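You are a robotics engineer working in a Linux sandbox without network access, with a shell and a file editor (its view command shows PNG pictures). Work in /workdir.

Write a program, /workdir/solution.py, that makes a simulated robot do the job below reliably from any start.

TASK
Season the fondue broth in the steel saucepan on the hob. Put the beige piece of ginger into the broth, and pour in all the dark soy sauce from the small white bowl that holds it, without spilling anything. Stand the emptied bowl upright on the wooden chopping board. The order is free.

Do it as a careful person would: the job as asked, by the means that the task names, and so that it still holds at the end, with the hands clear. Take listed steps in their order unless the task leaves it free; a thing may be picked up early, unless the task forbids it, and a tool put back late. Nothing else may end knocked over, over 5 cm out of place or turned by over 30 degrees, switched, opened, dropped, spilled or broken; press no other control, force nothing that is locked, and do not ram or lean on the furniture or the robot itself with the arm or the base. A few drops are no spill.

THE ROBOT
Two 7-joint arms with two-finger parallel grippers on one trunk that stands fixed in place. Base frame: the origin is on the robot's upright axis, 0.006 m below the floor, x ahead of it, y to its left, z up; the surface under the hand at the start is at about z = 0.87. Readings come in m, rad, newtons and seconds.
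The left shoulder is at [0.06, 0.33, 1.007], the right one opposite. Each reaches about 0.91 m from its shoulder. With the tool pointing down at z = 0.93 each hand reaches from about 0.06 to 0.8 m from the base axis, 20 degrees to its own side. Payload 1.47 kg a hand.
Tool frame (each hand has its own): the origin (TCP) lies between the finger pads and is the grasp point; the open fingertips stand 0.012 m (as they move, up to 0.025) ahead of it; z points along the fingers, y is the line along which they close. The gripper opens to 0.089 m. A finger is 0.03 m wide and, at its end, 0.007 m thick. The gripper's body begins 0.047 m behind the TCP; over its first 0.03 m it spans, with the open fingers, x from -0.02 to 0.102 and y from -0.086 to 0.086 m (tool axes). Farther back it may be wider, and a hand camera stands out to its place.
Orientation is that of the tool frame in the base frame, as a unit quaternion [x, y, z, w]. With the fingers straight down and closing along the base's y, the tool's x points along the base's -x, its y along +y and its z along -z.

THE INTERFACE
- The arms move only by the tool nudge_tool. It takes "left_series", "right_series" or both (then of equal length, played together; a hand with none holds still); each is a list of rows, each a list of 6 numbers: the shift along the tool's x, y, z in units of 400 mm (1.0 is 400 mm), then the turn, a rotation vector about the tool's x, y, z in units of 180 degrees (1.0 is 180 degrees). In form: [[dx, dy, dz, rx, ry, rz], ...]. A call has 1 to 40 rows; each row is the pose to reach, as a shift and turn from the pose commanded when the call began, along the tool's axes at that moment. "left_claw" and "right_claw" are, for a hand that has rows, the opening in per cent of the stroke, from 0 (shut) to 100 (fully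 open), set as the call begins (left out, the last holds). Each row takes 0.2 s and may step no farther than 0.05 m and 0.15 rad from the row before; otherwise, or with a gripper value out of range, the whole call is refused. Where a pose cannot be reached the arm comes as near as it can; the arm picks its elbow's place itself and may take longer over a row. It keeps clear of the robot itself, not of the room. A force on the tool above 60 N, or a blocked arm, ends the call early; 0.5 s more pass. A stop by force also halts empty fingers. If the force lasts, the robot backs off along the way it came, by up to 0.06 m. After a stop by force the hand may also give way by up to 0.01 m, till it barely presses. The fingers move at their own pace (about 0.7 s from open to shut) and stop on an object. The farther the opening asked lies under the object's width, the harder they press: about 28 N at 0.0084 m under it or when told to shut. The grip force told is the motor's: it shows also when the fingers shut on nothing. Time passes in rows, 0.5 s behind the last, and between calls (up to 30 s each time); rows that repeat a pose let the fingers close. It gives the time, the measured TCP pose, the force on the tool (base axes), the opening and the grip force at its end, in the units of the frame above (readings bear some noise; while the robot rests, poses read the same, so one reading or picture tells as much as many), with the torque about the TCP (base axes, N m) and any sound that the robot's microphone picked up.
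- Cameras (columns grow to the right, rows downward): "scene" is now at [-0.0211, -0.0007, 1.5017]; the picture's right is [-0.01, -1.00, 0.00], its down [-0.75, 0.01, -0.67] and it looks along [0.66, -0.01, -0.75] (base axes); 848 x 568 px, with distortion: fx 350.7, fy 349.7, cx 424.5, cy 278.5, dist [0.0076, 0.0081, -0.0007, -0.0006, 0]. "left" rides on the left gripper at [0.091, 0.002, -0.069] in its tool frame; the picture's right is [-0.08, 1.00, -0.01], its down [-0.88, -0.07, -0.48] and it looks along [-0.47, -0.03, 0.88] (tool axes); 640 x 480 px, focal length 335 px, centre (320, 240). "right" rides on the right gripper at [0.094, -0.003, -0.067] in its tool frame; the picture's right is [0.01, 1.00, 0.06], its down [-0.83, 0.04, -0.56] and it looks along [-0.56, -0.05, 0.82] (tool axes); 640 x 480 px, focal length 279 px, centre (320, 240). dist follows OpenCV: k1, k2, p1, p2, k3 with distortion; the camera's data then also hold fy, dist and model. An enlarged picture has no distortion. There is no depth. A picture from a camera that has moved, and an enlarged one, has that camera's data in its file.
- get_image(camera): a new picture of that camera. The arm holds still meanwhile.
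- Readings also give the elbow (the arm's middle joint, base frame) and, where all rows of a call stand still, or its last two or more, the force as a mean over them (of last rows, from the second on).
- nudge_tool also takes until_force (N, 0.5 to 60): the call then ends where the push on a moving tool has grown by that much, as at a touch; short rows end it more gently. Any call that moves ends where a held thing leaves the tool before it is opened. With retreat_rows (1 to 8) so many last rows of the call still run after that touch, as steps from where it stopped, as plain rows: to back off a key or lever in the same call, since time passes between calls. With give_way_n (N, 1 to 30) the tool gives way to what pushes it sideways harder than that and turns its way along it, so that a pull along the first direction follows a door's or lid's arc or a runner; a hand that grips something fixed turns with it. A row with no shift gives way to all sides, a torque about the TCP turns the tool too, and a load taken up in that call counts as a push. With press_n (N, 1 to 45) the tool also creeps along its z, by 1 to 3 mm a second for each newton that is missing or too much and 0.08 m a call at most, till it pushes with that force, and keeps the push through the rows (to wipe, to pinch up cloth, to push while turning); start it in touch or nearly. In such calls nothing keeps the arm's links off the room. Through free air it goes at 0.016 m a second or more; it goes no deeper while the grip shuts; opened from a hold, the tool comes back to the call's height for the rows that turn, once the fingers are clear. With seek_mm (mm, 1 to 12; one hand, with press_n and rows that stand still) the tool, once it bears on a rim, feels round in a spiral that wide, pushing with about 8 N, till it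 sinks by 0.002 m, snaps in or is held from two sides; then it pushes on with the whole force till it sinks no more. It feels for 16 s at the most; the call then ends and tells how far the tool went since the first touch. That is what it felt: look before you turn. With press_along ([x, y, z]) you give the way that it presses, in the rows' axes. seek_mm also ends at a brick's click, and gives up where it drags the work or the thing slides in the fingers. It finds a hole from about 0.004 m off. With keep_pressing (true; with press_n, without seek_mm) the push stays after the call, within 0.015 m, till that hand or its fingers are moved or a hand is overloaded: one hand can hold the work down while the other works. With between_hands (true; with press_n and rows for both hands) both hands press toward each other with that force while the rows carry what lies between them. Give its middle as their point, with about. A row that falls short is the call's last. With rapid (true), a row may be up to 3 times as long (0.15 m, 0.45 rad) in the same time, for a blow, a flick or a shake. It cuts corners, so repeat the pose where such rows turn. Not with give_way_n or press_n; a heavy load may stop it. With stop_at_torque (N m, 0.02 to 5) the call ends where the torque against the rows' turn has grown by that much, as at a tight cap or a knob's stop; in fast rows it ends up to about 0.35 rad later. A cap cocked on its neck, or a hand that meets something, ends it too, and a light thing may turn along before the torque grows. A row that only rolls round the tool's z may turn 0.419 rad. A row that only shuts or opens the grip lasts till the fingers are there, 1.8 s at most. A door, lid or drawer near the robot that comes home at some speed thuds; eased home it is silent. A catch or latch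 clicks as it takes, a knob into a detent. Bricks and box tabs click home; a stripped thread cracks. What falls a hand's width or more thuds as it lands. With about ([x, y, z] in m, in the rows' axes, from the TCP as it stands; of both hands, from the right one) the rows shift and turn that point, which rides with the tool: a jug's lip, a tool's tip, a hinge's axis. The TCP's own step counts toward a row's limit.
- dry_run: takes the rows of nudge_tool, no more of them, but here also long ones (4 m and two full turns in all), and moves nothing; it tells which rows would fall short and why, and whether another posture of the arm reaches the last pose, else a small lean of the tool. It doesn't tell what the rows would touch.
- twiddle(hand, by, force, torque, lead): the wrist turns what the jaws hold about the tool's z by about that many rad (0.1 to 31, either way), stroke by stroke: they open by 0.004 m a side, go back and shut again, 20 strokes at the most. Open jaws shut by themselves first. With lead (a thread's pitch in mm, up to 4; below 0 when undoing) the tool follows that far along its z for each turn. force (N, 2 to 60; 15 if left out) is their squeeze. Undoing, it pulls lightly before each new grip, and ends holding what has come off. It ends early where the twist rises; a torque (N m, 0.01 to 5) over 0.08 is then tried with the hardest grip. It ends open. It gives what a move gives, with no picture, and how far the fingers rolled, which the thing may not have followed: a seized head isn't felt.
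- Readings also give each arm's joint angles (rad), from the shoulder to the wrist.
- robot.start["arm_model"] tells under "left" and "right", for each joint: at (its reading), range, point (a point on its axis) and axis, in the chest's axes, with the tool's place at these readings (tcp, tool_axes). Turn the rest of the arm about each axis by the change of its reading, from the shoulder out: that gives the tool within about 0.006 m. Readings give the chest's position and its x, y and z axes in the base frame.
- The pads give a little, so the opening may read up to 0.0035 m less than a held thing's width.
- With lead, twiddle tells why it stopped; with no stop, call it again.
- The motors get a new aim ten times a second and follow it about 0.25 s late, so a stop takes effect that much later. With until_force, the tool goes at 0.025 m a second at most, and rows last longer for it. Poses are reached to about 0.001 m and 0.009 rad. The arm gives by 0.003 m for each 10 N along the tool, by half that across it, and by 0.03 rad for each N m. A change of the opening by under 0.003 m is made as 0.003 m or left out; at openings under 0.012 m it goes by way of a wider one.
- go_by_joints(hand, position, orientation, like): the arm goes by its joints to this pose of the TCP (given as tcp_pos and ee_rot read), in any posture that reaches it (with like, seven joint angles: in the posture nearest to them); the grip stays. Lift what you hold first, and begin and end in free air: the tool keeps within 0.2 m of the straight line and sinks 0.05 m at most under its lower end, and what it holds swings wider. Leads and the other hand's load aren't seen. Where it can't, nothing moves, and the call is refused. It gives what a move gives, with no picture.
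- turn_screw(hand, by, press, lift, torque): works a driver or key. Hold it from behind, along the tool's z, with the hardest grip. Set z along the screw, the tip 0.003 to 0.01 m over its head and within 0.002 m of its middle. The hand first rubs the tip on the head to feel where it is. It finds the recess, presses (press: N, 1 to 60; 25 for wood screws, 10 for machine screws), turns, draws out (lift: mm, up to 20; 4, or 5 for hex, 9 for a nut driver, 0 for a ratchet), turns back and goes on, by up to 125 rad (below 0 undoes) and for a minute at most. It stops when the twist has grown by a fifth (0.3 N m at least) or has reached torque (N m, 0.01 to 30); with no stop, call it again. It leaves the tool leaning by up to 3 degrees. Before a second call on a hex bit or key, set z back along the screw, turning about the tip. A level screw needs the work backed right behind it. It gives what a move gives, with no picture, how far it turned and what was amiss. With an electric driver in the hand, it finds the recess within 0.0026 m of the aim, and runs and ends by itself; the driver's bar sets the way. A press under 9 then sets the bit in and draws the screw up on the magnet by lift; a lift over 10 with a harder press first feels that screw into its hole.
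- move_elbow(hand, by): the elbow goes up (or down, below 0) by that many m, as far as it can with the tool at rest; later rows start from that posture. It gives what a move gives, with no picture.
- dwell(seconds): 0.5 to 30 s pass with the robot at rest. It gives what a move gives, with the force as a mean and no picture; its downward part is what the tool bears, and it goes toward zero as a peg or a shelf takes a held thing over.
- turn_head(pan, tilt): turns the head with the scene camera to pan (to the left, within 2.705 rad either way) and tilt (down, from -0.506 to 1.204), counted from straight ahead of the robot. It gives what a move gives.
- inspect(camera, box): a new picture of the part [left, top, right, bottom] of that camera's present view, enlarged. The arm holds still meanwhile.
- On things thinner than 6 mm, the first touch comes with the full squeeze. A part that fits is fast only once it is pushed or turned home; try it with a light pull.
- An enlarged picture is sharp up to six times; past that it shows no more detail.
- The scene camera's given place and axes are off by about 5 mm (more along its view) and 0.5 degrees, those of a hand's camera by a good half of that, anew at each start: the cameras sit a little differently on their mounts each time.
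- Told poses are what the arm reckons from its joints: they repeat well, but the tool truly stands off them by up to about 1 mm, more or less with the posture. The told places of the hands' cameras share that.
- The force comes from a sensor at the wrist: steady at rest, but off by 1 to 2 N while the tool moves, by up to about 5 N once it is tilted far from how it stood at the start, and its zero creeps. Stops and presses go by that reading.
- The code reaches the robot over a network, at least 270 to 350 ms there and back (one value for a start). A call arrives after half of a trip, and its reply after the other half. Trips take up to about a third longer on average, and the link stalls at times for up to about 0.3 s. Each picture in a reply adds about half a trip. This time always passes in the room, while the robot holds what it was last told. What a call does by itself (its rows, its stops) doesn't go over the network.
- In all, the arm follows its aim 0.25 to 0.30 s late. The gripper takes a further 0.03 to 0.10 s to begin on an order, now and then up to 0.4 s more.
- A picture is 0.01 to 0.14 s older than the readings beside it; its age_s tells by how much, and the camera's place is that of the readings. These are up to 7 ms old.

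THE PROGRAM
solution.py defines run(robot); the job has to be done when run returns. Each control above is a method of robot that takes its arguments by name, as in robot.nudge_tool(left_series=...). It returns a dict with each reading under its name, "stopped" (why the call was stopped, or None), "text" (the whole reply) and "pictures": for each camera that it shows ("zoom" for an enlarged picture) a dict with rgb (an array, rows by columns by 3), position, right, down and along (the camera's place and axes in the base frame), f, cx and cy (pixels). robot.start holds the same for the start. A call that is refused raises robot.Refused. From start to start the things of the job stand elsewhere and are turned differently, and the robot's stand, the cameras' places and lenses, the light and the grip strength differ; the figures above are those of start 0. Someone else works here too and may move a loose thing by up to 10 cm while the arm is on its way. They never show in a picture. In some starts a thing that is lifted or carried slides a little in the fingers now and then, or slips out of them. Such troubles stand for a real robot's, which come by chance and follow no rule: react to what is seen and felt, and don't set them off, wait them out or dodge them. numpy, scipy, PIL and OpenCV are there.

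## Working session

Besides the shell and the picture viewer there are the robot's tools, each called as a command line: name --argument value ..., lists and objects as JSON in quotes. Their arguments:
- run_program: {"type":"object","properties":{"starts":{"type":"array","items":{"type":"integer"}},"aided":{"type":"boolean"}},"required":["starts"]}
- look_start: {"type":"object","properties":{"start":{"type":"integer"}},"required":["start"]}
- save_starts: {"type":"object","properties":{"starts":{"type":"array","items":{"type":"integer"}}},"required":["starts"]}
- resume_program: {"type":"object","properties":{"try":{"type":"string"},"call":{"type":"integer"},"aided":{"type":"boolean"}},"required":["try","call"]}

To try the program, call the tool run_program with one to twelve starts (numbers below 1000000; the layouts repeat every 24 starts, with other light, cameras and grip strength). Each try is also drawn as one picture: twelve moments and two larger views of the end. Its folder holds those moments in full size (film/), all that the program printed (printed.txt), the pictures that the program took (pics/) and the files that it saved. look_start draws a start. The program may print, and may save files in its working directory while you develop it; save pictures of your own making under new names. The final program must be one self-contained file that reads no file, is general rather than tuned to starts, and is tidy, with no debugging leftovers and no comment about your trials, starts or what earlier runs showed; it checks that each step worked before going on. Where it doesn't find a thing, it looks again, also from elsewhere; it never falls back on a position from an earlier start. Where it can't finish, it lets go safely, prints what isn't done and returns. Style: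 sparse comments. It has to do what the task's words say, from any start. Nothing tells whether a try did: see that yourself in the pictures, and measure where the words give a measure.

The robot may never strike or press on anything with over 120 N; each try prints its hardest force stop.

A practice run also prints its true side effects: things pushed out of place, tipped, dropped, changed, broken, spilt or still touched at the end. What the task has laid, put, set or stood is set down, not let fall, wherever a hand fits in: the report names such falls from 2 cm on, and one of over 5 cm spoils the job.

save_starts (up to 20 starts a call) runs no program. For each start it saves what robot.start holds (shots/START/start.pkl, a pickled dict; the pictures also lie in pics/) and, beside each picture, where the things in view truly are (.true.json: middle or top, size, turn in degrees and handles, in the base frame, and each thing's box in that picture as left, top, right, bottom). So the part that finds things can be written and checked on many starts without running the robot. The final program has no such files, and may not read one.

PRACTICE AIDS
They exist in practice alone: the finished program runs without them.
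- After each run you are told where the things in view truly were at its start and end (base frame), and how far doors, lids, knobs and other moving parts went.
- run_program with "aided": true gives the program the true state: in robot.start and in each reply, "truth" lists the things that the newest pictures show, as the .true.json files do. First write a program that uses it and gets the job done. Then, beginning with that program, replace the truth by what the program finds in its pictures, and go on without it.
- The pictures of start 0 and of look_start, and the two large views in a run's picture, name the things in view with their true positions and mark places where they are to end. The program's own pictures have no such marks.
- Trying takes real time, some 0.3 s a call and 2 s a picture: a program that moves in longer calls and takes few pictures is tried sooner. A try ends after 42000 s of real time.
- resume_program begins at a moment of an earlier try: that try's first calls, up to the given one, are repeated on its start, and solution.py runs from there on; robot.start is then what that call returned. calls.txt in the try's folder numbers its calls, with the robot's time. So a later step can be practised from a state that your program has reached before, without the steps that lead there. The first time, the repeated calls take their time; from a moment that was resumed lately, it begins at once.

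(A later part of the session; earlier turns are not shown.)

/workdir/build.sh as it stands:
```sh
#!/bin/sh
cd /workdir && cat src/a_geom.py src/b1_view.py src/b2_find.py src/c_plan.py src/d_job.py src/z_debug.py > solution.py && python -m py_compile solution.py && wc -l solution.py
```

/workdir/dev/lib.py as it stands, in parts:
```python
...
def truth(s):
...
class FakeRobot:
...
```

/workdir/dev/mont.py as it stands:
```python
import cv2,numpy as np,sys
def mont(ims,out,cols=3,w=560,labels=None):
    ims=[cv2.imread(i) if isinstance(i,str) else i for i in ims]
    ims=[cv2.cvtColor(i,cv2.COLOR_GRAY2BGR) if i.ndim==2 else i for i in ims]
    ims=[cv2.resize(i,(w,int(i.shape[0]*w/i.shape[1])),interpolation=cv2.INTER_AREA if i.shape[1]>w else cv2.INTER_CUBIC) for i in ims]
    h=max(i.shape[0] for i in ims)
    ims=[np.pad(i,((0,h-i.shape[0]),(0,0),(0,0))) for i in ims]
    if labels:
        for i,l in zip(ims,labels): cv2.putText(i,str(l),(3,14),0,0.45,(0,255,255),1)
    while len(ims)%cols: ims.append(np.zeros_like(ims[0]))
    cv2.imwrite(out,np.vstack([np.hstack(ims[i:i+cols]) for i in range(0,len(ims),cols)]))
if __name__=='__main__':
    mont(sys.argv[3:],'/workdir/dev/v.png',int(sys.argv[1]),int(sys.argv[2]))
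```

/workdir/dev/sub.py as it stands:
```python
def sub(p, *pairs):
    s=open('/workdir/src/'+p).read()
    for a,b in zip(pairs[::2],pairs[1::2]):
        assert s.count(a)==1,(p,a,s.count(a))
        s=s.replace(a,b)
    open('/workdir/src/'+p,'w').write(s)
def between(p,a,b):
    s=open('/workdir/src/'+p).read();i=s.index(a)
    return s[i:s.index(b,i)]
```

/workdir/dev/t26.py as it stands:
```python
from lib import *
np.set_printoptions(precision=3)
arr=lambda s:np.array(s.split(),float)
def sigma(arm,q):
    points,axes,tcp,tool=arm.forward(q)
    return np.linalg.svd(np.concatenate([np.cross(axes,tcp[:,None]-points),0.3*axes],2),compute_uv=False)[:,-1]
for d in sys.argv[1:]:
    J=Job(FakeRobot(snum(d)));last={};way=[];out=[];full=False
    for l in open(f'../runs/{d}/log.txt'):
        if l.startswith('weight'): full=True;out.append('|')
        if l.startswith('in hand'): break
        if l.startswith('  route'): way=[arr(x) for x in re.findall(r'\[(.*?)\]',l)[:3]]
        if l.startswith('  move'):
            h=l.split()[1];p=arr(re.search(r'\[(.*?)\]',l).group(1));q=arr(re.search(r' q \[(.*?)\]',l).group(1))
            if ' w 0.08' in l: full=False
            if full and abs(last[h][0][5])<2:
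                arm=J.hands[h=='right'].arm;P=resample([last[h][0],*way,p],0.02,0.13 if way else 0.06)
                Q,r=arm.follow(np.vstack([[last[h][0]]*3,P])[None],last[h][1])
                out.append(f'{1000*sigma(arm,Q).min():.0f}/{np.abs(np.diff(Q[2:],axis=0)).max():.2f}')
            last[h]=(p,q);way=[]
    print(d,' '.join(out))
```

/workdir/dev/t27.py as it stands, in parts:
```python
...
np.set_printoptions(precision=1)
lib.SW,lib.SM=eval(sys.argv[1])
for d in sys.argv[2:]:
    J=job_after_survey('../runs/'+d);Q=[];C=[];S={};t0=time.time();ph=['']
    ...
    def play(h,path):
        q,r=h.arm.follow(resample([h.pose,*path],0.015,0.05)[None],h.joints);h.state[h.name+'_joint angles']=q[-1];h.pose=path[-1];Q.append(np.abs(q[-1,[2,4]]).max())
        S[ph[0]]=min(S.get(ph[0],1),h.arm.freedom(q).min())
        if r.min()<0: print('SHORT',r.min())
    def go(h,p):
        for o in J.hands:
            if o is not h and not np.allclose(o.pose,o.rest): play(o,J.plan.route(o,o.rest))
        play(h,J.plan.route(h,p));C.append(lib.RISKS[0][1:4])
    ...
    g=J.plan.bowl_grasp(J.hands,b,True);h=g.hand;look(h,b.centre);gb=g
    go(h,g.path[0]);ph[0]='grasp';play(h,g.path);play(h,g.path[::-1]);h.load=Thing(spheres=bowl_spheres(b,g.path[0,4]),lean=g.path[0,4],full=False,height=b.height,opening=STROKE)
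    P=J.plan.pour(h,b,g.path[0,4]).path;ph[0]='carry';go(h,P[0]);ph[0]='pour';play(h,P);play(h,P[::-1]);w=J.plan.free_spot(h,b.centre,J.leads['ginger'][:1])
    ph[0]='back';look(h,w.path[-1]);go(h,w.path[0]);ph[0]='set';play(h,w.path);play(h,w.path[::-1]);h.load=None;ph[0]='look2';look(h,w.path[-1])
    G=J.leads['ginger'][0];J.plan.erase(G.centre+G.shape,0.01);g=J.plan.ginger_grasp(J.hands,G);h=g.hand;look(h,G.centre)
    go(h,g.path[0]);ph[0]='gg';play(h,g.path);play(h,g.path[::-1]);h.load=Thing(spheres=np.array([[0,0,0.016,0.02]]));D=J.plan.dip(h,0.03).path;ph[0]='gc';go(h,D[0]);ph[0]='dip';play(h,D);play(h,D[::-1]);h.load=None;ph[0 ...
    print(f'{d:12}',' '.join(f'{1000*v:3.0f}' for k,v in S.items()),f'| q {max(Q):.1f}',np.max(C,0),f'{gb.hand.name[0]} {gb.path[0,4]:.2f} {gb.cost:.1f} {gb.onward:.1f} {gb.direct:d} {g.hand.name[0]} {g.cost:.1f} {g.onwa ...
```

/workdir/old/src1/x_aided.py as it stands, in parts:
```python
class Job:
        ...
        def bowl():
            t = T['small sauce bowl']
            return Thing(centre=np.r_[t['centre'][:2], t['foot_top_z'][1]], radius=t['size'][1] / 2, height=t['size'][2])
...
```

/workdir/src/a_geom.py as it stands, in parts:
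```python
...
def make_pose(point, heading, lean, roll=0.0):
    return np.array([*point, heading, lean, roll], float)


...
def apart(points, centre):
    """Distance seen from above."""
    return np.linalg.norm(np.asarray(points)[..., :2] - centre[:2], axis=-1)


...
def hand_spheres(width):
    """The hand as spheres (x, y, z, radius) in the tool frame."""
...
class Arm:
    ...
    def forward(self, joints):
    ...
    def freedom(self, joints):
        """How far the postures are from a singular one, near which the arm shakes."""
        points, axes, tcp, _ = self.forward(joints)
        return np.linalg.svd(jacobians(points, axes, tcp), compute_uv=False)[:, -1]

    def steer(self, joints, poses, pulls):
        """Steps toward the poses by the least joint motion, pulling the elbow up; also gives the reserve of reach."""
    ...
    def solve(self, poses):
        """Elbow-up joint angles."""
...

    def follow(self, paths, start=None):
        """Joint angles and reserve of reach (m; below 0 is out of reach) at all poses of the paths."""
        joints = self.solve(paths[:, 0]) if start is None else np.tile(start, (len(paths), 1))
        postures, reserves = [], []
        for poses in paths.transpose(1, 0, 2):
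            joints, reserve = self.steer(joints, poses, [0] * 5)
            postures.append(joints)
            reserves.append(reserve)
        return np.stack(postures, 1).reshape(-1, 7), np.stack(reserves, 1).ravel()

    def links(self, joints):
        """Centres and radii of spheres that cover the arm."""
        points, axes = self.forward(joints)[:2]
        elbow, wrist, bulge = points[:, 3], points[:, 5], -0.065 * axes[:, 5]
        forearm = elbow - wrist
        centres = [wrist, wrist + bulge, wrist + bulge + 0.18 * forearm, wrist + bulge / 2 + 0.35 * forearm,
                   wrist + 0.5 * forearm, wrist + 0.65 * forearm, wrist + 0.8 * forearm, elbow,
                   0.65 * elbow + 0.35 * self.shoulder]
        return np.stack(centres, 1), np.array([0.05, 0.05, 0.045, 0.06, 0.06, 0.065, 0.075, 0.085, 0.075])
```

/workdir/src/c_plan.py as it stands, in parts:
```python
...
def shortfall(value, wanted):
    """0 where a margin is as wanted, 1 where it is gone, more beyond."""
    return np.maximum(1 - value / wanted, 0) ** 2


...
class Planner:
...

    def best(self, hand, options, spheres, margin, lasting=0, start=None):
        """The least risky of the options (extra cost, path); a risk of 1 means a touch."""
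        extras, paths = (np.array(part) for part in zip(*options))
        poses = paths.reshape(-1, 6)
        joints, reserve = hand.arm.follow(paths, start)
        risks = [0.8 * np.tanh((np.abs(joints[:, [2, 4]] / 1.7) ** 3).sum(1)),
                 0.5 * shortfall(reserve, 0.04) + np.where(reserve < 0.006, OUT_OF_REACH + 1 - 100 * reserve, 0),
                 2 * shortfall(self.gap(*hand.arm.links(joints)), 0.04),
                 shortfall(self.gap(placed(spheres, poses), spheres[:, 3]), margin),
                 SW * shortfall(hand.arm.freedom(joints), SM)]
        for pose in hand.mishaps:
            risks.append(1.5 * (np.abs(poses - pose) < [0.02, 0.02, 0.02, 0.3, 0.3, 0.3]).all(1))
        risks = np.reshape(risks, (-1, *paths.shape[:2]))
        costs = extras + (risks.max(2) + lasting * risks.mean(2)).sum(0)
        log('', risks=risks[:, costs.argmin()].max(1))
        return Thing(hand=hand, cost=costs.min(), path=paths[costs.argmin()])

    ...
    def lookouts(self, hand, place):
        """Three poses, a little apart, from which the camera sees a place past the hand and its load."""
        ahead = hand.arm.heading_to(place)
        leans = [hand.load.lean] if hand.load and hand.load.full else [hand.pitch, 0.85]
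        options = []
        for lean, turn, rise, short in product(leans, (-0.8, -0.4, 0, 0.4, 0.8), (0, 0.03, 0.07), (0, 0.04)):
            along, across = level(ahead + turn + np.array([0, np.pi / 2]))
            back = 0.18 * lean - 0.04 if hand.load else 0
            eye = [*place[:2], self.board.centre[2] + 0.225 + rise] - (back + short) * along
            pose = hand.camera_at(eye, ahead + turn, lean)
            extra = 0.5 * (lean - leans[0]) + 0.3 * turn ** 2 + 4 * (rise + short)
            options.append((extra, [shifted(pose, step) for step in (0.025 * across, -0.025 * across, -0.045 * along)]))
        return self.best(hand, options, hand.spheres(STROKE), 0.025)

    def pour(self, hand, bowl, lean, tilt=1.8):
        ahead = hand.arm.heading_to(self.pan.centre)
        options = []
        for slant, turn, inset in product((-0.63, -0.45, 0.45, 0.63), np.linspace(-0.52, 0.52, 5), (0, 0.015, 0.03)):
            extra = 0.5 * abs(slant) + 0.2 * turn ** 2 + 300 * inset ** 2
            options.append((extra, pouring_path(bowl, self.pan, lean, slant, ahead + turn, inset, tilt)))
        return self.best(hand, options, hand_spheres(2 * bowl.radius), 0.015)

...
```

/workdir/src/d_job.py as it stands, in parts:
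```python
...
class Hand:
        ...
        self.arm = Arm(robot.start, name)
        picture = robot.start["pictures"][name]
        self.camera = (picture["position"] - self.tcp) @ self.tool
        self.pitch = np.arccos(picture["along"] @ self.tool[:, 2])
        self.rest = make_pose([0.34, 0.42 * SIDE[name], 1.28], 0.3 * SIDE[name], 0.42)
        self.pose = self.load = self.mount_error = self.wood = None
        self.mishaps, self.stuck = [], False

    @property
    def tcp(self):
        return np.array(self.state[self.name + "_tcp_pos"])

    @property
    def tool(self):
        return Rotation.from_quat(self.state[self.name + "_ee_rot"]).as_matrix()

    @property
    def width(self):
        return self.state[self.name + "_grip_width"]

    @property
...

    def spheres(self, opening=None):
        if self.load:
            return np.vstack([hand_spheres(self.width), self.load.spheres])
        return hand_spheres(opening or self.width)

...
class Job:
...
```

```bash
cd /workdir/dev; cat > t28.py <<'E'
from lib import *
J=Job(FakeRobot(0));a=J.hands[0].arm
print(a.points,a.low,a.high,a.span)
for q4 in np.arange(1.7,2.8,0.1):
    p,ax,t,R=a.forward(np.array([[0,0,0,q4,0,0,0.]]))
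    print(f'{q4:.1f} lean {np.arccos(-R[0,2,2]):.2f} r {apart(t[0],a.shoulder):.3f} z {t[0,2]:.3f}',p[0,3],a.freedom(np.array([[0,0,0,q4,0,0,0.]])))
for lean in (0.65,0.8,0.95,1.05):
    print('lean',lean, 'r', np.arange(0.3,0.71,0.03))
    for z in np.arange(1.15,0.89,-0.03):
        P=np.array([make_pose([a.shoulder[0]+r,a.shoulder[1],z],0,lean) for r in np.arange(0.3,0.71,0.03)])
        q=a.solve(P);print(f'{z:.2f}',' '.join(f'{1000*s:3.0f}' for s in a.freedom(q)))
for s in range(24):
    T=truth(s);print(s,T['pan'],[round(float(apart(T['pan'],h.arm.shoulder)),2) for h in J.hands],T['bowl'][:3],[round(float(apart(T['bowl'],h.arm.shoulder)),2) for h in J.hands])
E
python t28.py
```

```text
[[ 0.06   0.33   1.007]
 [ 0.06   0.33   1.007]
 [-0.     0.379  1.289]
 [ 0.037  0.345  1.303]
 [ 0.249  0.149  1.503]
 [ 0.249  0.149  1.503]
 [ 0.305  0.097  1.406]] [-3.054 -2.025 -3.054 -0.052 -3.054 -1.658 -3.054] [3.054 2.059 3.054 3.159 3.054 3.107 3.054] 0.6489133494049439
1.7 lean 1.44 r 0.657 z 1.376 [0.113 0.33  1.3  ] [0.022]
1.8 lean 1.34 r 0.661 z 1.315 [0.113 0.33  1.3  ] [0.022]
1.9 lean 1.24 r 0.660 z 1.255 [0.113 0.33  1.3  ] [0.022]
2.0 lean 1.14 r 0.652 z 1.194 [0.113 0.33  1.3  ] [0.021]
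2.1 lean 1.04 r 0.639 z 1.135 [0.113 0.33  1.3  ] [0.021]
2.2 lean 0.94 r 0.619 z 1.077 [0.113 0.33  1.3  ] [0.02]
2.3 lean 0.84 r 0.594 z 1.022 [0.113 0.33  1.3  ] [0.02]
2.4 lean 0.74 r 0.564 z 0.969 [0.113 0.33  1.3  ] [0.019]
2.5 lean 0.64 r 0.528 z 0.919 [0.113 0.33  1.3  ] [0.018]
2.6 lean 0.54 r 0.488 z 0.874 [0.113 0.33  1.3  ] [0.017]
2.7 lean 0.44 r 0.443 z 0.833 [0.113 0.33  1.3  ] [0.016]
lean 0.65 r [0.3  0.33 0.36 0.39 0.42 0.45 0.48 0.51 0.54 0.57 0.6  0.63 0.66 0.69]
1.15 148 146 143 141 138 135 129 120 113 109 108 109 101  92
1.12 149 148 146 143 140 131 120 111 104  99  98 100 105  99
1.09 148 150 148 145 134 121 110 100  93  89  88  90  96 105
1.06 140 149 148 136 123 110  98  88  81  78  77  81  87  96
1.03 129 140 137 125 112  98  85  75  69  66  67  71  79  89
1.00 130 133 125 113  98  84  71  61  55  53  56  62  71  82
0.97 131 131 113  98  82  67  55  45  41  41  46  55  65  76
0.94 129 125 100  80  64  49  37  28  26  31  39  49  60  72
0.91 121 123  84  61  45  30  18  11  15  25  36  47  58  70
lean 0.8 r [0.3  0.33 0.36 0.39 0.42 0.45 0.48 0.51 0.54 0.57 0.6  0.63 0.66 0.69]
1.15 149 148 146 143 135 122 110  99  89  82  78  78  81  88
1.12 148 150 148 140 127 113 100  88  78  71  68  68  72  79
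1.09 137 148 142 131 117 103  89  77  67  59  56  57  62  70
1.06 130 133 132 120 106  91  77  64  54  47  44  47  53  63
1.03 131 132 121 108  93  78  63  50  40  33  33  37  46  56
1.00 129 131 113  94  79  63  49  36  25  19  22  30  41  52
0.97 124 132 105  80  63  48  34  21  10   7  17  28  39  50
0.94 123 126  97  64  48  35  24  14   9  13  22  31  41  51
0.91 123 125  87  49  38  32  27  25  25  28  33  39  46  54
lean 0.95 r [0.3  0.33 0.36 0.39 0.42 0.45 0.48 0.51 0.54 0.57 0.6  0.63 0.66 0.69]
1.15 148 150 144 132 119 105  90  77  65  55  48  46  48  55
1.12 133 142 135 123 109  95  80  66  54  44  37  35  39  46
1.09 132 132 125 113  99  84  69  55  42  31  24  24  30  39
1.06 132 131 118 101  87  72  57  44  31  19  11  14  24  35
1.03 127 131 114  91  74  60  46  33  21   9   3  13  24  35
1.00 126 129 113  80  61  49  38  28  20  15  16  22  29  38
0.97 126 129 122  68  51  42  36  32  29  29  30  33  38  44
0.94 125 128 132  57  47  45  44  43  43  43  44  45  48  52
0.91 125 128 126  53  55  56  57  57  57  57  57  57  58  60
lean 1.05 r [0.3  0.33 0.36 0.39 0.42 0.45 0.48 0.51 0.54 0.57 0.6  0.63 0.66 0.69]
1.15 137 141 133 121 107  92  78  64  51  39  29  24  27  34
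1.12 133 131 123 111  97  82  68  54  41  28  18  13  18  28
1.09 132 129 117 100  86  72  58  45  32  20   8   4  15  26
1.06 129 130 114  91  74  61  49  37  27  18  12  13  20  29
1.03 129 131 117  83  64  52  43  35  29  25  24  26  30  36
1.00 128 131 130  74  55  47  43  40  38  37  37  38  41  44
0.97 127 130 132  64  52  50  50  50  50  50  50  51  52  54
0.94 127 130 132  57  58  60  62  63  63  63  63  63  63  63
0.91 126 129 108  67  71  72  75  76  76  76  75  74  73  72
0 [0.7   0.159 0.977 0.095] [0.66, 0.81] [ 0.796 -0.101  0.927] [0.85, 0.77]
1 [0.691 0.122 0.943 0.092] [0.66, 0.78] [ 0.769 -0.041  0.894] [0.8, 0.77]
2 [0.593 0.032 0.939 0.091] [0.61, 0.64] [ 0.737 -0.166  0.891] [0.84, 0.7]
3 [0.601 0.116 0.957 0.093] [0.58, 0.7] [ 0.731 -0.123  0.907] [0.81, 0.7]
4 [0.632 0.149 0.953 0.092] [0.6, 0.75] [ 0.715 -0.05   0.905] [0.76, 0.71]
5 [0.652 0.064 0.941 0.092] [0.65, 0.71] [ 0.726 -0.09   0.892] [0.79, 0.71]
6 [0.613 0.261 0.939 0.091] [0.56, 0.81] [0.747 0.025 0.891] [0.75, 0.77]
7 [0.623 0.146 0.942 0.091] [0.59, 0.74] [ 0.715 -0.175  0.894] [0.83, 0.67]
8 [0.608 0.08  0.949 0.092] [0.6, 0.68] [ 0.759 -0.145  0.901] [0.84, 0.72]
9 [0.601 0.126 0.943 0.091] [0.58, 0.71] [ 0.72  -0.112  0.894] [0.79, 0.7]
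10 [ 0.794 -0.182  0.962  0.095] [0.89, 0.75] [0.585 0.025 0.912] [0.61, 0.63]
11 [0.597 0.116 0.962 0.093] [0.58, 0.7] [ 0.729 -0.098  0.913] [0.79, 0.71]
12 [0.644 0.068 0.966 0.095] [0.64, 0.71] [ 0.684 -0.11   0.916] [0.76, 0.66]
13 [ 0.723 -0.171  0.941  0.092] [0.83, 0.68] [0.514 0.08  0.893] [0.52, 0.61]
14 [0.649 0.033 0.989 0.096] [0.66, 0.69] [ 0.731 -0.17   0.939] [0.84, 0.69]
15 [0.632 0.155 0.965 0.095] [0.6, 0.75] [ 0.74  -0.1    0.915] [0.8, 0.72]
16 [0.63  0.123 0.926 0.09 ] [0.61, 0.73] [ 0.737 -0.104  0.878] [0.8, 0.71]
17 [ 0.668 -0.202  0.961  0.095] [0.81, 0.62] [0.552 0.02  0.911] [0.58, 0.6]
18 [0.632 0.098 0.963 0.095] [0.62, 0.71] [ 0.753 -0.102  0.913] [0.82, 0.73]
19 [ 0.763 -0.196  0.949  0.091] [0.88, 0.72] [0.589 0.032 0.901] [0.61, 0.64]
20 [0.581 0.186 0.969 0.095] [0.54, 0.73] [ 0.73  -0.046  0.919] [0.77, 0.73]
21 [0.594 0.058 0.929 0.09 ] [0.6, 0.66] [ 0.744 -0.122  0.882] [0.82, 0.72]
22 [0.626 0.003 0.966 0.093] [0.65, 0.66] [ 0.729 -0.252  0.917] [0.89, 0.67]
23 [0.63  0.08  0.959 0.093] [0.62, 0.7] [ 0.737 -0.161  0.91 ] [0.84, 0.7]
```

```bash
cd /workdir/dev; python - <<'E'
from sub import *
sub('a_geom.py',between('a_geom.py','    def follow(','    def links('),'''    def follow(self, paths, start=None):
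        """Joint angles, reserve of reach (m; below 0 is out of reach) and freedom at all poses of the paths."""
        joints = self.solve(paths[:, 0]) if start is None else np.tile(start, (len(paths), 1))
        postures, reserves, freedoms = [], [], []
        for poses in paths.transpose(1, 0, 2):
            before = joints
            joints, reserve = self.steer(before, poses, [0] * 5)
            postures.append(joints)
            reserves.append(reserve)
            freedoms.append(np.min([self.freedom(passed) for passed in np.linspace(before, joints, 4)[1:]], axis=0))
        return np.stack(postures, 1).reshape(-1, 7), np.ravel(reserves, "F"), np.ravel(freedoms, "F")

''')
sub('c_plan.py','joints, reserve = hand.arm.follow','joints, reserve, freedom = hand.arm.follow',
'SW * shortfall(hand.arm.freedom(joints), SM)]','(SW if sloshing or hand.load and hand.load.full else SE) * shortfall(freedom, SM)]',
'lasting=0, start=None):','lasting=0, start=None, sloshing=False):',
'hand_spheres(2 * bowl.radius), 0.015)','hand_spheres(2 * bowl.radius), 0.015, start=hand.joints if hand.load and SS else None, sloshing=True)')
s=open('t27.py').read()
s=s.replace('lib.SW,lib.SM=','lib.SW,lib.SE,lib.SM,lib.SS=').replace('q,r=h.arm.follow','q,r,_=h.arm.follow').replace('lean=g.path[0,4],full=False','lean=g.path[0,4],full=True')
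s=s.replace("go(h,P[0]);ph[0]='pour';play(h,P);play(h,P[::-1]);","go(h,P[0]);P=J.plan.pour(h,b,g.path[0,4]).path;go(h,P[0]);ph[0]='pour';play(h,P);ph[0]='unp';play(h,P[::-1]);h.load.full=False;")
s=s.replace("Thing(spheres=np.array([[0,0,0.016,0.02]]))","Thing(spheres=np.array([[0,0,0.016,0.02]]),full=False)").replace("print('SHORT',r.min())","print('SHORT',ph[0],r.min())")
open('t27.py','w').write(s)
E
cat > R.txt <<'E'
006_start24 006_start1 009_start50 006_start3 009_start52 006_start5 006_start6 009_start55 012_start80 009_start57 006_start10 012_start83 006_start12 006_start13 009_start62 012_start87 012_start88 006_start17 006_start18 006_start19 009_start68 012_start93 006_start22 009_start71
E
export OMP_NUM_THREADS=1 OPENBLAS_NUM_THREADS=1
(python t27.py 0,0,0.03,0 012_start80 012_start83 012_start87 & python t27.py 0,0,0.03,0 012_start88 012_start93; wait)
echo "            look grasp carry pour unp back set look2 gg gc dip rest"
(timeout 460 python t27.py 2,0,0.035,1 $(cat R.txt) > a.txt 2>&1 &  timeout 460 python t27.py 2,0,0.035,0 $(cat R.txt) > b.txt 2>&1; wait); cat a.txt; echo; cat b.txt
```

```text
012_start80   59  53  42  35  35  43  46  50  88  61  61  62 | q 0.6 [0. 0. 0.] r 0.80 0.0 0.3 1 r 0.0 0.0 1 10
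012_start88   37  56  33  42  43  39  55  47  92  67  67  63 | q 1.2 [0. 0. 0.] r 0.95 0.0 0.3 1 r 0.1 0.0 1 12
012_start83   66  80  60   1   1  62  96  89 121  77  77  78 | q 0.3 [0. 0. 0.] l 0.65 0.0 0.3 1 r 0.0 0.0 1 10
012_start93   66  68  12  13  12  14  59  52  96  79  79  80 | q 0.5 [0.1 0.  0. ] l 0.80 0.1 0.3 1 r 0.1 0.0 1 9
012_start87   66  90  29   4   4  30  79  78  84  69  69  70 | q 0.7 [0. 0. 0.] l 0.80 0.0 0.2 1 r 0.1 0.0 1 11
            look grasp carry pour unp back set look2 gg gc dip rest
006_start24   58  57  38  22  22  40  78  53  88  66  66  68 | q 0.5 [0.2 0.  0. ] l 0.80 0.1 0.5 1 r 0.3 0.1 1 16
006_start1    77  81  61  30  29  62  85  54  60  60  65  67 | q 0.6 [0. 0. 0.] l 0.65 0.9 0.5 1 r 0.1 0.1 1 9
009_start50   49  52  25  26  25  25  42  43  96  83  83  84 | q 0.9 [0. 0. 0.] r 0.80 0.1 0.4 1 r 0.0 0.0 1 12
006_start3    79  82  79  39  39  57  51  50  50  51 105 106 | q 0.7 [0.1 0.  0. ] r 0.65 0.2 0.4 1 l 0.3 0.0 1 11
009_start52   63  62  57  34  34  34  33  34  93  65  65  67 | q 0.7 [0. 0. 0.] r 0.80 0.0 0.4 1 r 0.1 0.0 1 16
006_start5    59  58  46  37  36  44  47  46 102  75  75  77 | q 0.5 [0. 0. 0.] r 0.80 0.1 0.4 1 r 0.0 0.0 1 10
006_start6    63  63  58  45  46  51  93  52 116  61  64  66 | q 0.9 [0. 0. 0.] r 0.95 0.0 0.5 1 r 0.3 0.1 1 23
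009_start55   63  68  15  12  12  15  81  77 116  65  68  70 | q 0.4 [0. 0. 0.] l 0.80 0.0 0.7 1 r 0.3 0.0 1 15
012_start80   59  53  42  35  35  43  46  50  88  61  61  62 | q 0.6 [0. 0. 0.] r 0.80 0.0 0.4 1 r 0.0 0.0 1 10
009_start57   61  94  81  43  43  49  74  49  81  70  74  71 | q 0.8 [0. 0. 0.] r 0.65 0.3 0.4 1 r 0.1 0.0 1 15
006_start10   12  52  34  45  45  15  54  31  58  58  65  67 | q 0.6 [0.1 0.  0. ] r 1.05 0.0 0.3 1 l 0.7 0.4 1 7
012_start83   55  48  49  36  36  26  25  27 119  78  78  79 | q 0.7 [0. 0. 0.] r 0.80 0.0 0.4 1 r 0.0 0.0 1 9
006_start12   22  30  30  30  30  17  36  27  99  70  70  72 | q 0.6 [0. 0. 0.] r 0.95 0.0 0.4 1 r 0.0 0.0 1 8
006_start13    9  42  25  52  53   4  35  23  91  74  74  75 | q 0.9 [0.  0.1 0. ] r 0.95 0.0 0.4 1 l 0.0 0.1 1 10
009_start62   52  45  49  29  29  50  44  50  91  72  72  73 | q 0.6 [0. 0. 0.] r 0.80 0.0 0.4 1 r 0.0 0.0 1 12
012_start87   52  52  39  43  42  42  54  49  87  71  71  72 | q 0.5 [0. 0. 0.] r 0.95 0.0 0.4 1 r 0.1 0.0 1 10
012_start88   37  56  34  34  34  32  52  44  92  68  68  70 | q 0.6 [0. 0. 0.] r 0.95 0.0 0.3 1 r 0.1 0.0 1 12
006_start17    9  49  30  53  53  13  50   3  67  67  69  71 | q 0.6 [0. 0. 0.] l 1.05 0.0 0.5 1 l 0.0 0.1 1 14
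006_start18   66  74  52  40  40  52  58  58  62  63  67  68 | q 0.9 [0. 0. 0.] r 0.80 0.5 0.4 1 r 0.1 0.0 1 13
006_start19   82 101  82  44  43  59  70  65  65  51  57  60 | q 0.8 [0.1 0.  0. ] r 0.65 0.2 0.4 1 l 0.1 0.3 1 7
009_start68   50  74  40  40  40  35  70  57  83  62  62  64 | q 0.7 [0. 0. 0.] r 0.95 0.1 0.3 1 r 0.2 0.0 1 13
012_start93   80  98  59  33  33  50  49  51  95  78  78  79 | q 0.8 [0. 0. 0.] r 0.65 0.1 0.5 1 r 0.1 0.0 1 9
006_start22   68  94  69  25  24  61  69  68  89  73  73  74 | q 0.7 [0. 0. 0.] r 0.65 0.5 0.6 1 r 0.0 0.0 1 14
009_start71   52  48  49  38  38  47  45  48  90  73  73  74 | q 0.5 [0. 0. 0.] r 0.80 0.0 0.4 1 r 0.0 0.0 1 14

SHORT pour -0.019007844216260342
006_start24   58  57  40  57  55  56  82  54  88  66  66  68 | q 1.2 [0.2 0.  0. ] l 0.80 0.1 0.5 1 r 0.3 0.1 1 16
006_start1    77  81  73  62  65  70  85  54  60  60  65  67 | q 1.0 [0. 0. 0.] l 0.65 0.9 0.5 1 r 0.1 0.1 1 9
SHORT pour -0.012529646629287034
009_start50   49  52  48  48  44  25  47  46  98  86  86  87 | q 1.1 [0. 0. 0.] r 0.80 0.1 0.4 1 r 0.0 0.0 1 11
006_start3    79  82  76  21  17  57  51  50  50  51 105 106 | q 2.6 [0.1 0.  0. ] r 0.65 0.2 0.4 1 l 0.3 0.0 1 11
009_start52   63  62  61  31  29  33  28  34  92  64  64  66 | q 0.9 [0. 0. 0.] r 0.80 0.0 0.4 1 r 0.1 0.0 1 16
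006_start5    59  58  46  37  37  39  37  40 106  76  76  77 | q 0.9 [0. 0. 0.] r 0.80 0.1 0.4 1 r 0.0 0.0 1 10
006_start6    63  63  61  55  55  53  99  52 115  61  64  66 | q 1.0 [0. 0. 0.] r 0.95 0.0 0.5 1 r 0.3 0.1 1 22
SHORT pour -0.0769988711127845
009_start55   63  68  31  40  49  41  84  77 116  65  68  70 | q 1.4 [0. 0. 0.] l 0.80 0.0 0.7 1 r 0.3 0.0 1 15
012_start80   59  53  42  29  29  43  52  52  88  61  61  62 | q 1.0 [0. 0. 0.] r 0.80 0.0 0.4 1 r 0.0 0.0 1 11
009_start57   61  94  81  43  43  49  74  49  81  70  74  71 | q 0.8 [0. 0. 0.] r 0.65 0.3 0.4 1 r 0.1 0.0 1 14
006_start10   12  52  32  44  43  15  54  31  58  58  65  67 | q 0.9 [0.1 0.  0. ] r 1.05 0.0 0.3 1 l 0.7 0.4 1 7
012_start83   55  48  49  30  31  26  24  27 117  78  78  79 | q 1.0 [0. 0. 0.] r 0.80 0.0 0.4 1 r 0.0 0.0 1 9
006_start12   22  30  30  31  30  17  36  27  98  68  68  70 | q 1.1 [0. 0. 0.] r 0.95 0.0 0.4 1 r 0.0 0.0 1 9
006_start13    9  42  25  52  53   4  35  23  91  74  74  75 | q 0.9 [0.  0.1 0. ] r 0.95 0.0 0.4 1 l 0.0 0.1 1 10
SHORT pour -0.023231216720346722
009_start62   52  45  52  64  61  50  47  50  92  76  76  77 | q 1.0 [0. 0. 0.] r 0.80 0.0 0.4 1 r 0.0 0.0 1 13
012_start87   52  52  33  55  55  48  53  51  85  69  69  70 | q 0.8 [0. 0. 0.] r 0.95 0.0 0.4 1 r 0.1 0.0 1 11
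012_start88   37  56  46  42  43  39  55  47  92  67  67  63 | q 1.2 [0. 0. 0.] r 0.95 0.0 0.3 1 r 0.1 0.0 1 12
006_start17    9  49  31  57  57  13  50   3  67  67  69  71 | q 0.7 [0. 0. 0.] l 1.05 0.0 0.5 1 l 0.0 0.1 1 14
SHORT pour -0.010619905437740959
006_start18   66  74  55  65  62  57  55  57  62  63  68  70 | q 0.9 [0. 0. 0.] r 0.80 0.5 0.4 1 r 0.1 0.0 1 13
006_start19   82 101  78  40  40  59  68  65  65  51  57  60 | q 0.7 [0.1 0.  0. ] r 0.65 0.2 0.4 1 l 0.1 0.3 1 8
009_start68   50  74  40  40  40  35  70  57  83  62  62  64 | q 0.7 [0. 0. 0.] r 0.95 0.1 0.3 1 r 0.2 0.0 1 13
012_start93   80  98  58  17  13  50  49  51  95  78  78  79 | q 2.8 [0. 0. 0.] r 0.65 0.1 0.5 1 r 0.1 0.0 1 9
SHORT pour -0.009932780600097559
006_start22   68  94  80  59  65  60  69  67  90  73  73  75 | q 1.1 [0. 0. 0.] r 0.65 0.5 0.6 1 r 0.0 0.0 1 14
SHORT pour -0.011273969263135218
009_start71   52  48  51  64  59  48  48  48  89  76  76  77 | q 0.9 [0. 0. 0.] r 0.80 0.0 0.4 1 r 0.0 0.0 1 15
```

```bash
cd /workdir/dev; export OMP_NUM_THREADS=1 OPENBLAS_NUM_THREADS=1
echo "            look grasp carry pour unp back set look2 gg gc dip rest"
(timeout 560 python t27.py 3,0.5,0.035,1 $(cat R.txt) > a.txt 2>&1 &  timeout 560 python t27.py 4,1,0.03,1 $(cat R.txt) > b.txt 2>&1; wait); cat a.txt; echo; cat b.txt
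```

```text
            look grasp carry pour unp back set look2 gg gc dip rest
006_start24   58  57  38  22  22  40  78  53  88  66  66  68 | q 0.5 [0.2 0.  0. ] l 0.80 0.1 0.5 1 r 0.3 0.1 1 16
006_start1    77  81  61  30  29  62  85  54  60  60  65  67 | q 0.6 [0. 0. 0.] l 0.65 0.9 0.5 1 r 0.1 0.1 1 11
009_start50   49  52  25  26  25  25  42  43  96  83  83  84 | q 0.9 [0. 0. 0.] r 0.80 0.1 0.4 1 r 0.0 0.0 1 13
006_start3    79  82  79  39  39  57  51  50  50  51 105 106 | q 0.7 [0.1 0.  0. ] r 0.65 0.2 0.4 1 l 0.3 0.0 1 11
009_start52   63  62  57  34  34  34  33  34  93  65  65  67 | q 0.7 [0. 0. 0.] r 0.80 0.0 0.4 1 r 0.1 0.0 1 15
006_start5    59  58  46  37  36  44  47  46 102  75  75  77 | q 0.5 [0. 0. 0.] r 0.80 0.1 0.4 1 r 0.0 0.0 1 10
006_start6    63  63  58  45  46  51  93  52 116  61  64  66 | q 0.9 [0. 0. 0.] r 0.95 0.0 0.5 1 r 0.3 0.1 1 22
009_start55   63  68  17  40  40  39  79  76 116  65  68  70 | q 2.1 [0. 0. 0.] l 0.80 0.0 0.7 1 r 0.3 0.0 1 14
012_start80   59  53  42  35  35  43  46  50  88  61  61  62 | q 0.6 [0. 0. 0.] r 0.80 0.0 0.4 1 r 0.0 0.0 1 10
009_start57   50  96  46  42  42  46  52  50  81  71  74  75 | q 1.0 [0. 0. 0.] r 0.80 0.3 0.4 1 r 0.1 0.0 1 15
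006_start10   12  52  34  45  45  15  54  31  58  58  65  67 | q 0.6 [0.1 0.  0. ] r 1.05 0.0 0.3 1 l 0.7 0.4 1 7
012_start83   55  48  49  36  36  26  25  27 119  78  78  79 | q 0.7 [0. 0. 0.] r 0.80 0.0 0.4 1 r 0.0 0.0 1 9
006_start12   22  30  30  30  30  17  36  27  99  70  70  72 | q 0.9 [0. 0. 0.] r 0.95 0.0 0.4 1 r 0.0 0.0 1 8
006_start13    9  42  25  52  53  16  77  36  91  74  74  75 | q 1.1 [0.  0.1 0. ] r 0.95 0.0 0.4 1 l 0.0 0.1 1 10
009_start62   52  45  49  29  29  50  44  50  91  72  72  73 | q 0.6 [0. 0. 0.] r 0.80 0.0 0.4 1 r 0.0 0.0 1 13
012_start87   52  52  39  43  42  42  54  49  87  71  71  72 | q 0.5 [0. 0. 0.] r 0.95 0.0 0.4 1 r 0.1 0.0 1 10
012_start88   37  56  34  34  34  32  52  44  92  68  68  70 | q 0.6 [0. 0. 0.] r 0.95 0.0 0.3 1 r 0.1 0.0 1 12
006_start17   25  49  29  48  47  21  50  24  67  67  69  71 | q 0.7 [0. 0. 0.] l 1.05 0.0 0.5 1 l 0.0 0.1 1 13
006_start18   66  74  52  40  40  52  58  58  62  63  67  68 | q 0.9 [0. 0. 0.] r 0.80 0.5 0.4 1 r 0.1 0.0 1 12
006_start19   82 101  82  44  43  59  70  65  65  51  57  60 | q 0.8 [0.1 0.  0. ] r 0.65 0.2 0.4 1 l 0.1 0.3 1 7
009_start68   50  74  40  40  40  35  70  57  83  62  62  64 | q 0.7 [0. 0. 0.] r 0.95 0.1 0.3 1 r 0.2 0.0 1 13
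012_start93   80  98  57  33  33  50  49  51  95  78  78  79 | q 0.8 [0. 0. 0.] r 0.65 0.1 0.5 1 r 0.1 0.0 1 8
006_start22   68  94  69  25  24  61  69  68  89  73  73  74 | q 0.7 [0. 0. 0.] r 0.65 0.5 0.6 1 r 0.0 0.0 1 13
009_start71   52  48  49  38  38  47  45  48  90  73  73  74 | q 0.5 [0. 0. 0.] r 0.80 0.0 0.4 1 r 0.0 0.0 1 14

006_start24   58  57  38  22  22  40  78  53  88  66  66  68 | q 0.5 [0.2 0.  0. ] l 0.80 0.1 0.5 1 r 0.3 0.1 1 15
006_start1    77  81  61  30  29  62  85  54  60  60  65  67 | q 0.6 [0. 0. 0.] l 0.65 0.9 0.5 1 r 0.1 0.1 1 11
009_start50   49  52  25  26  25  25  42  43  96  83  83  84 | q 0.9 [0. 0. 0.] r 0.80 0.1 0.4 1 r 0.0 0.0 1 14
006_start3    79  82  79  39  39  57  51  50  50  51 105 106 | q 0.7 [0.1 0.  0. ] r 0.65 0.2 0.4 1 l 0.3 0.0 1 12
009_start52   63  62  57  34  34  34  33  34  93  65  65  67 | q 0.7 [0. 0. 0.] r 0.80 0.0 0.4 1 r 0.1 0.0 1 15
006_start5    83  77  75  32  29  68  59  69 107  75  75  77 | q 0.7 [0. 0. 0.] r 0.65 0.1 0.4 1 r 0.0 0.0 1 10
006_start6    63  63  58  45  46  51  93  52 116  61  64  66 | q 0.9 [0. 0. 0.] r 0.95 0.0 0.5 1 r 0.3 0.1 1 22
009_start55   63  68  30  38  38  37  82  77 116  65  68  70 | q 2.0 [0. 0. 0.] l 0.80 0.0 0.7 1 r 0.3 0.0 1 14
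012_start80   59  53  42  35  35  43  46  50  88  61  61  62 | q 0.6 [0. 0. 0.] r 0.80 0.0 0.4 1 r 0.0 0.0 1 10
009_start57   61  94  81  43  43  49  74  49  81  70  74  71 | q 0.8 [0. 0. 0.] r 0.65 0.3 0.4 1 r 0.1 0.0 1 14
006_start10   12  52  34  45  45  15  54  31  58  58  65  67 | q 0.6 [0.1 0.  0. ] r 1.05 0.0 0.3 1 l 0.7 0.4 1 7
012_start83   55  48  49  36  36  26  25  27 119  78  78  79 | q 0.7 [0. 0. 0.] r 0.80 0.0 0.4 1 r 0.0 0.0 1 8
006_start12   22  30  30  30  30  21  36  27  99  70  70  72 | q 0.6 [0. 0. 0.] r 0.95 0.0 0.3 1 r 0.0 0.0 1 8
006_start13    9  42  25  52  53  21  69  32  91  74  74  75 | q 1.1 [0.  0.1 0. ] r 0.95 0.0 0.4 1 l 0.0 0.1 1 9
009_start62   52  45  49  29  29  50  44  50  91  72  72  73 | q 0.6 [0. 0. 0.] r 0.80 0.0 0.4 1 r 0.0 0.0 1 13
012_start87   52  52  39  43  42  42  54  49  87  71  71  72 | q 0.5 [0. 0. 0.] r 0.95 0.0 0.4 1 r 0.1 0.0 1 11
012_start88   37  56  34  34  34  32  52  44  92  68  68  70 | q 0.6 [0. 0. 0.] r 0.95 0.0 0.3 1 r 0.1 0.0 1 12
006_start17   25  49  29  48  47  21  50  24  67  67  69  71 | q 0.7 [0. 0. 0.] l 1.05 0.0 0.5 1 l 0.0 0.1 1 14
006_start18   66  74  52  40  40  52  58  58  62  63  67  68 | q 0.9 [0. 0. 0.] r 0.80 0.5 0.3 1 r 0.1 0.0 1 12
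006_start19   82 101  82  44  43  59  70  65  65  51  57  60 | q 0.8 [0.1 0.  0. ] r 0.65 0.2 0.4 1 l 0.1 0.3 1 7
009_start68   68  63  59  35  34  51  65  58  84  62  62  63 | q 0.6 [0. 0. 0.] r 0.80 0.0 0.4 1 r 0.2 0.0 1 13
012_start93   80  98  59  33  33  50  49  51  95  78  78  79 | q 0.8 [0. 0. 0.] r 0.65 0.1 0.4 1 r 0.1 0.0 1 8
006_start22   68  94  69  25  24  61  69  68  89  73  73  74 | q 0.7 [0. 0. 0.] r 0.65 0.5 0.6 1 r 0.0 0.0 1 13
009_start71   52  48  49  38  38  47  45  48  90  73  73  74 | q 0.5 [0. 0. 0.] r 0.80 0.0 0.4 1 r 0.0 0.0 1 14
```

```bash
cd /workdir/dev; python - <<'E'
from sub import *
sub('c_plan.py','(SW if sloshing or hand.load and hand.load.full else SE) * shortfall(freedom, SM)]','(4 if pouring or hand.has_sauce else 1) * shortfall(freedom, 0.03)]',
'sloshing=False','pouring=False',
'''        return self.best(hand, options, hand_spheres(2 * bowl.radius), 0.015, start=hand.joints if hand.load and SS else None, sloshing=True)''',
'''        start = hand.joints if hand.load else None
        return self.best(hand, options, hand_spheres(2 * bowl.radius), 0.015, start=start, pouring=True)''',
'if hand.load and hand.load.full else [hand.pitch','if hand.has_sauce else [hand.pitch')
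sub('d_job.py','''    def spheres(self, opening=None):''','''    @property
    def has_sauce(self):
        return self.load is not None and self.load.full

    def spheres(self, opening=None):''')
s=open('t27.py').read().replace('lib.SW,lib.SE,lib.SM,lib.SS=eval(sys.argv[1])\n','').replace('sys.argv[2:]','sys.argv[1:]');open('t27.py','w').write(s)
s=open('t26.py').read().replace('Q,r=arm.follow','Q,r,_=arm.follow');open('t26.py','w').write(s)
E
cd ..; ./build.sh; grep -n "SW\|SM\b\|SE\b\|SS\b" solution.py
```

```text
1246 solution.py
```

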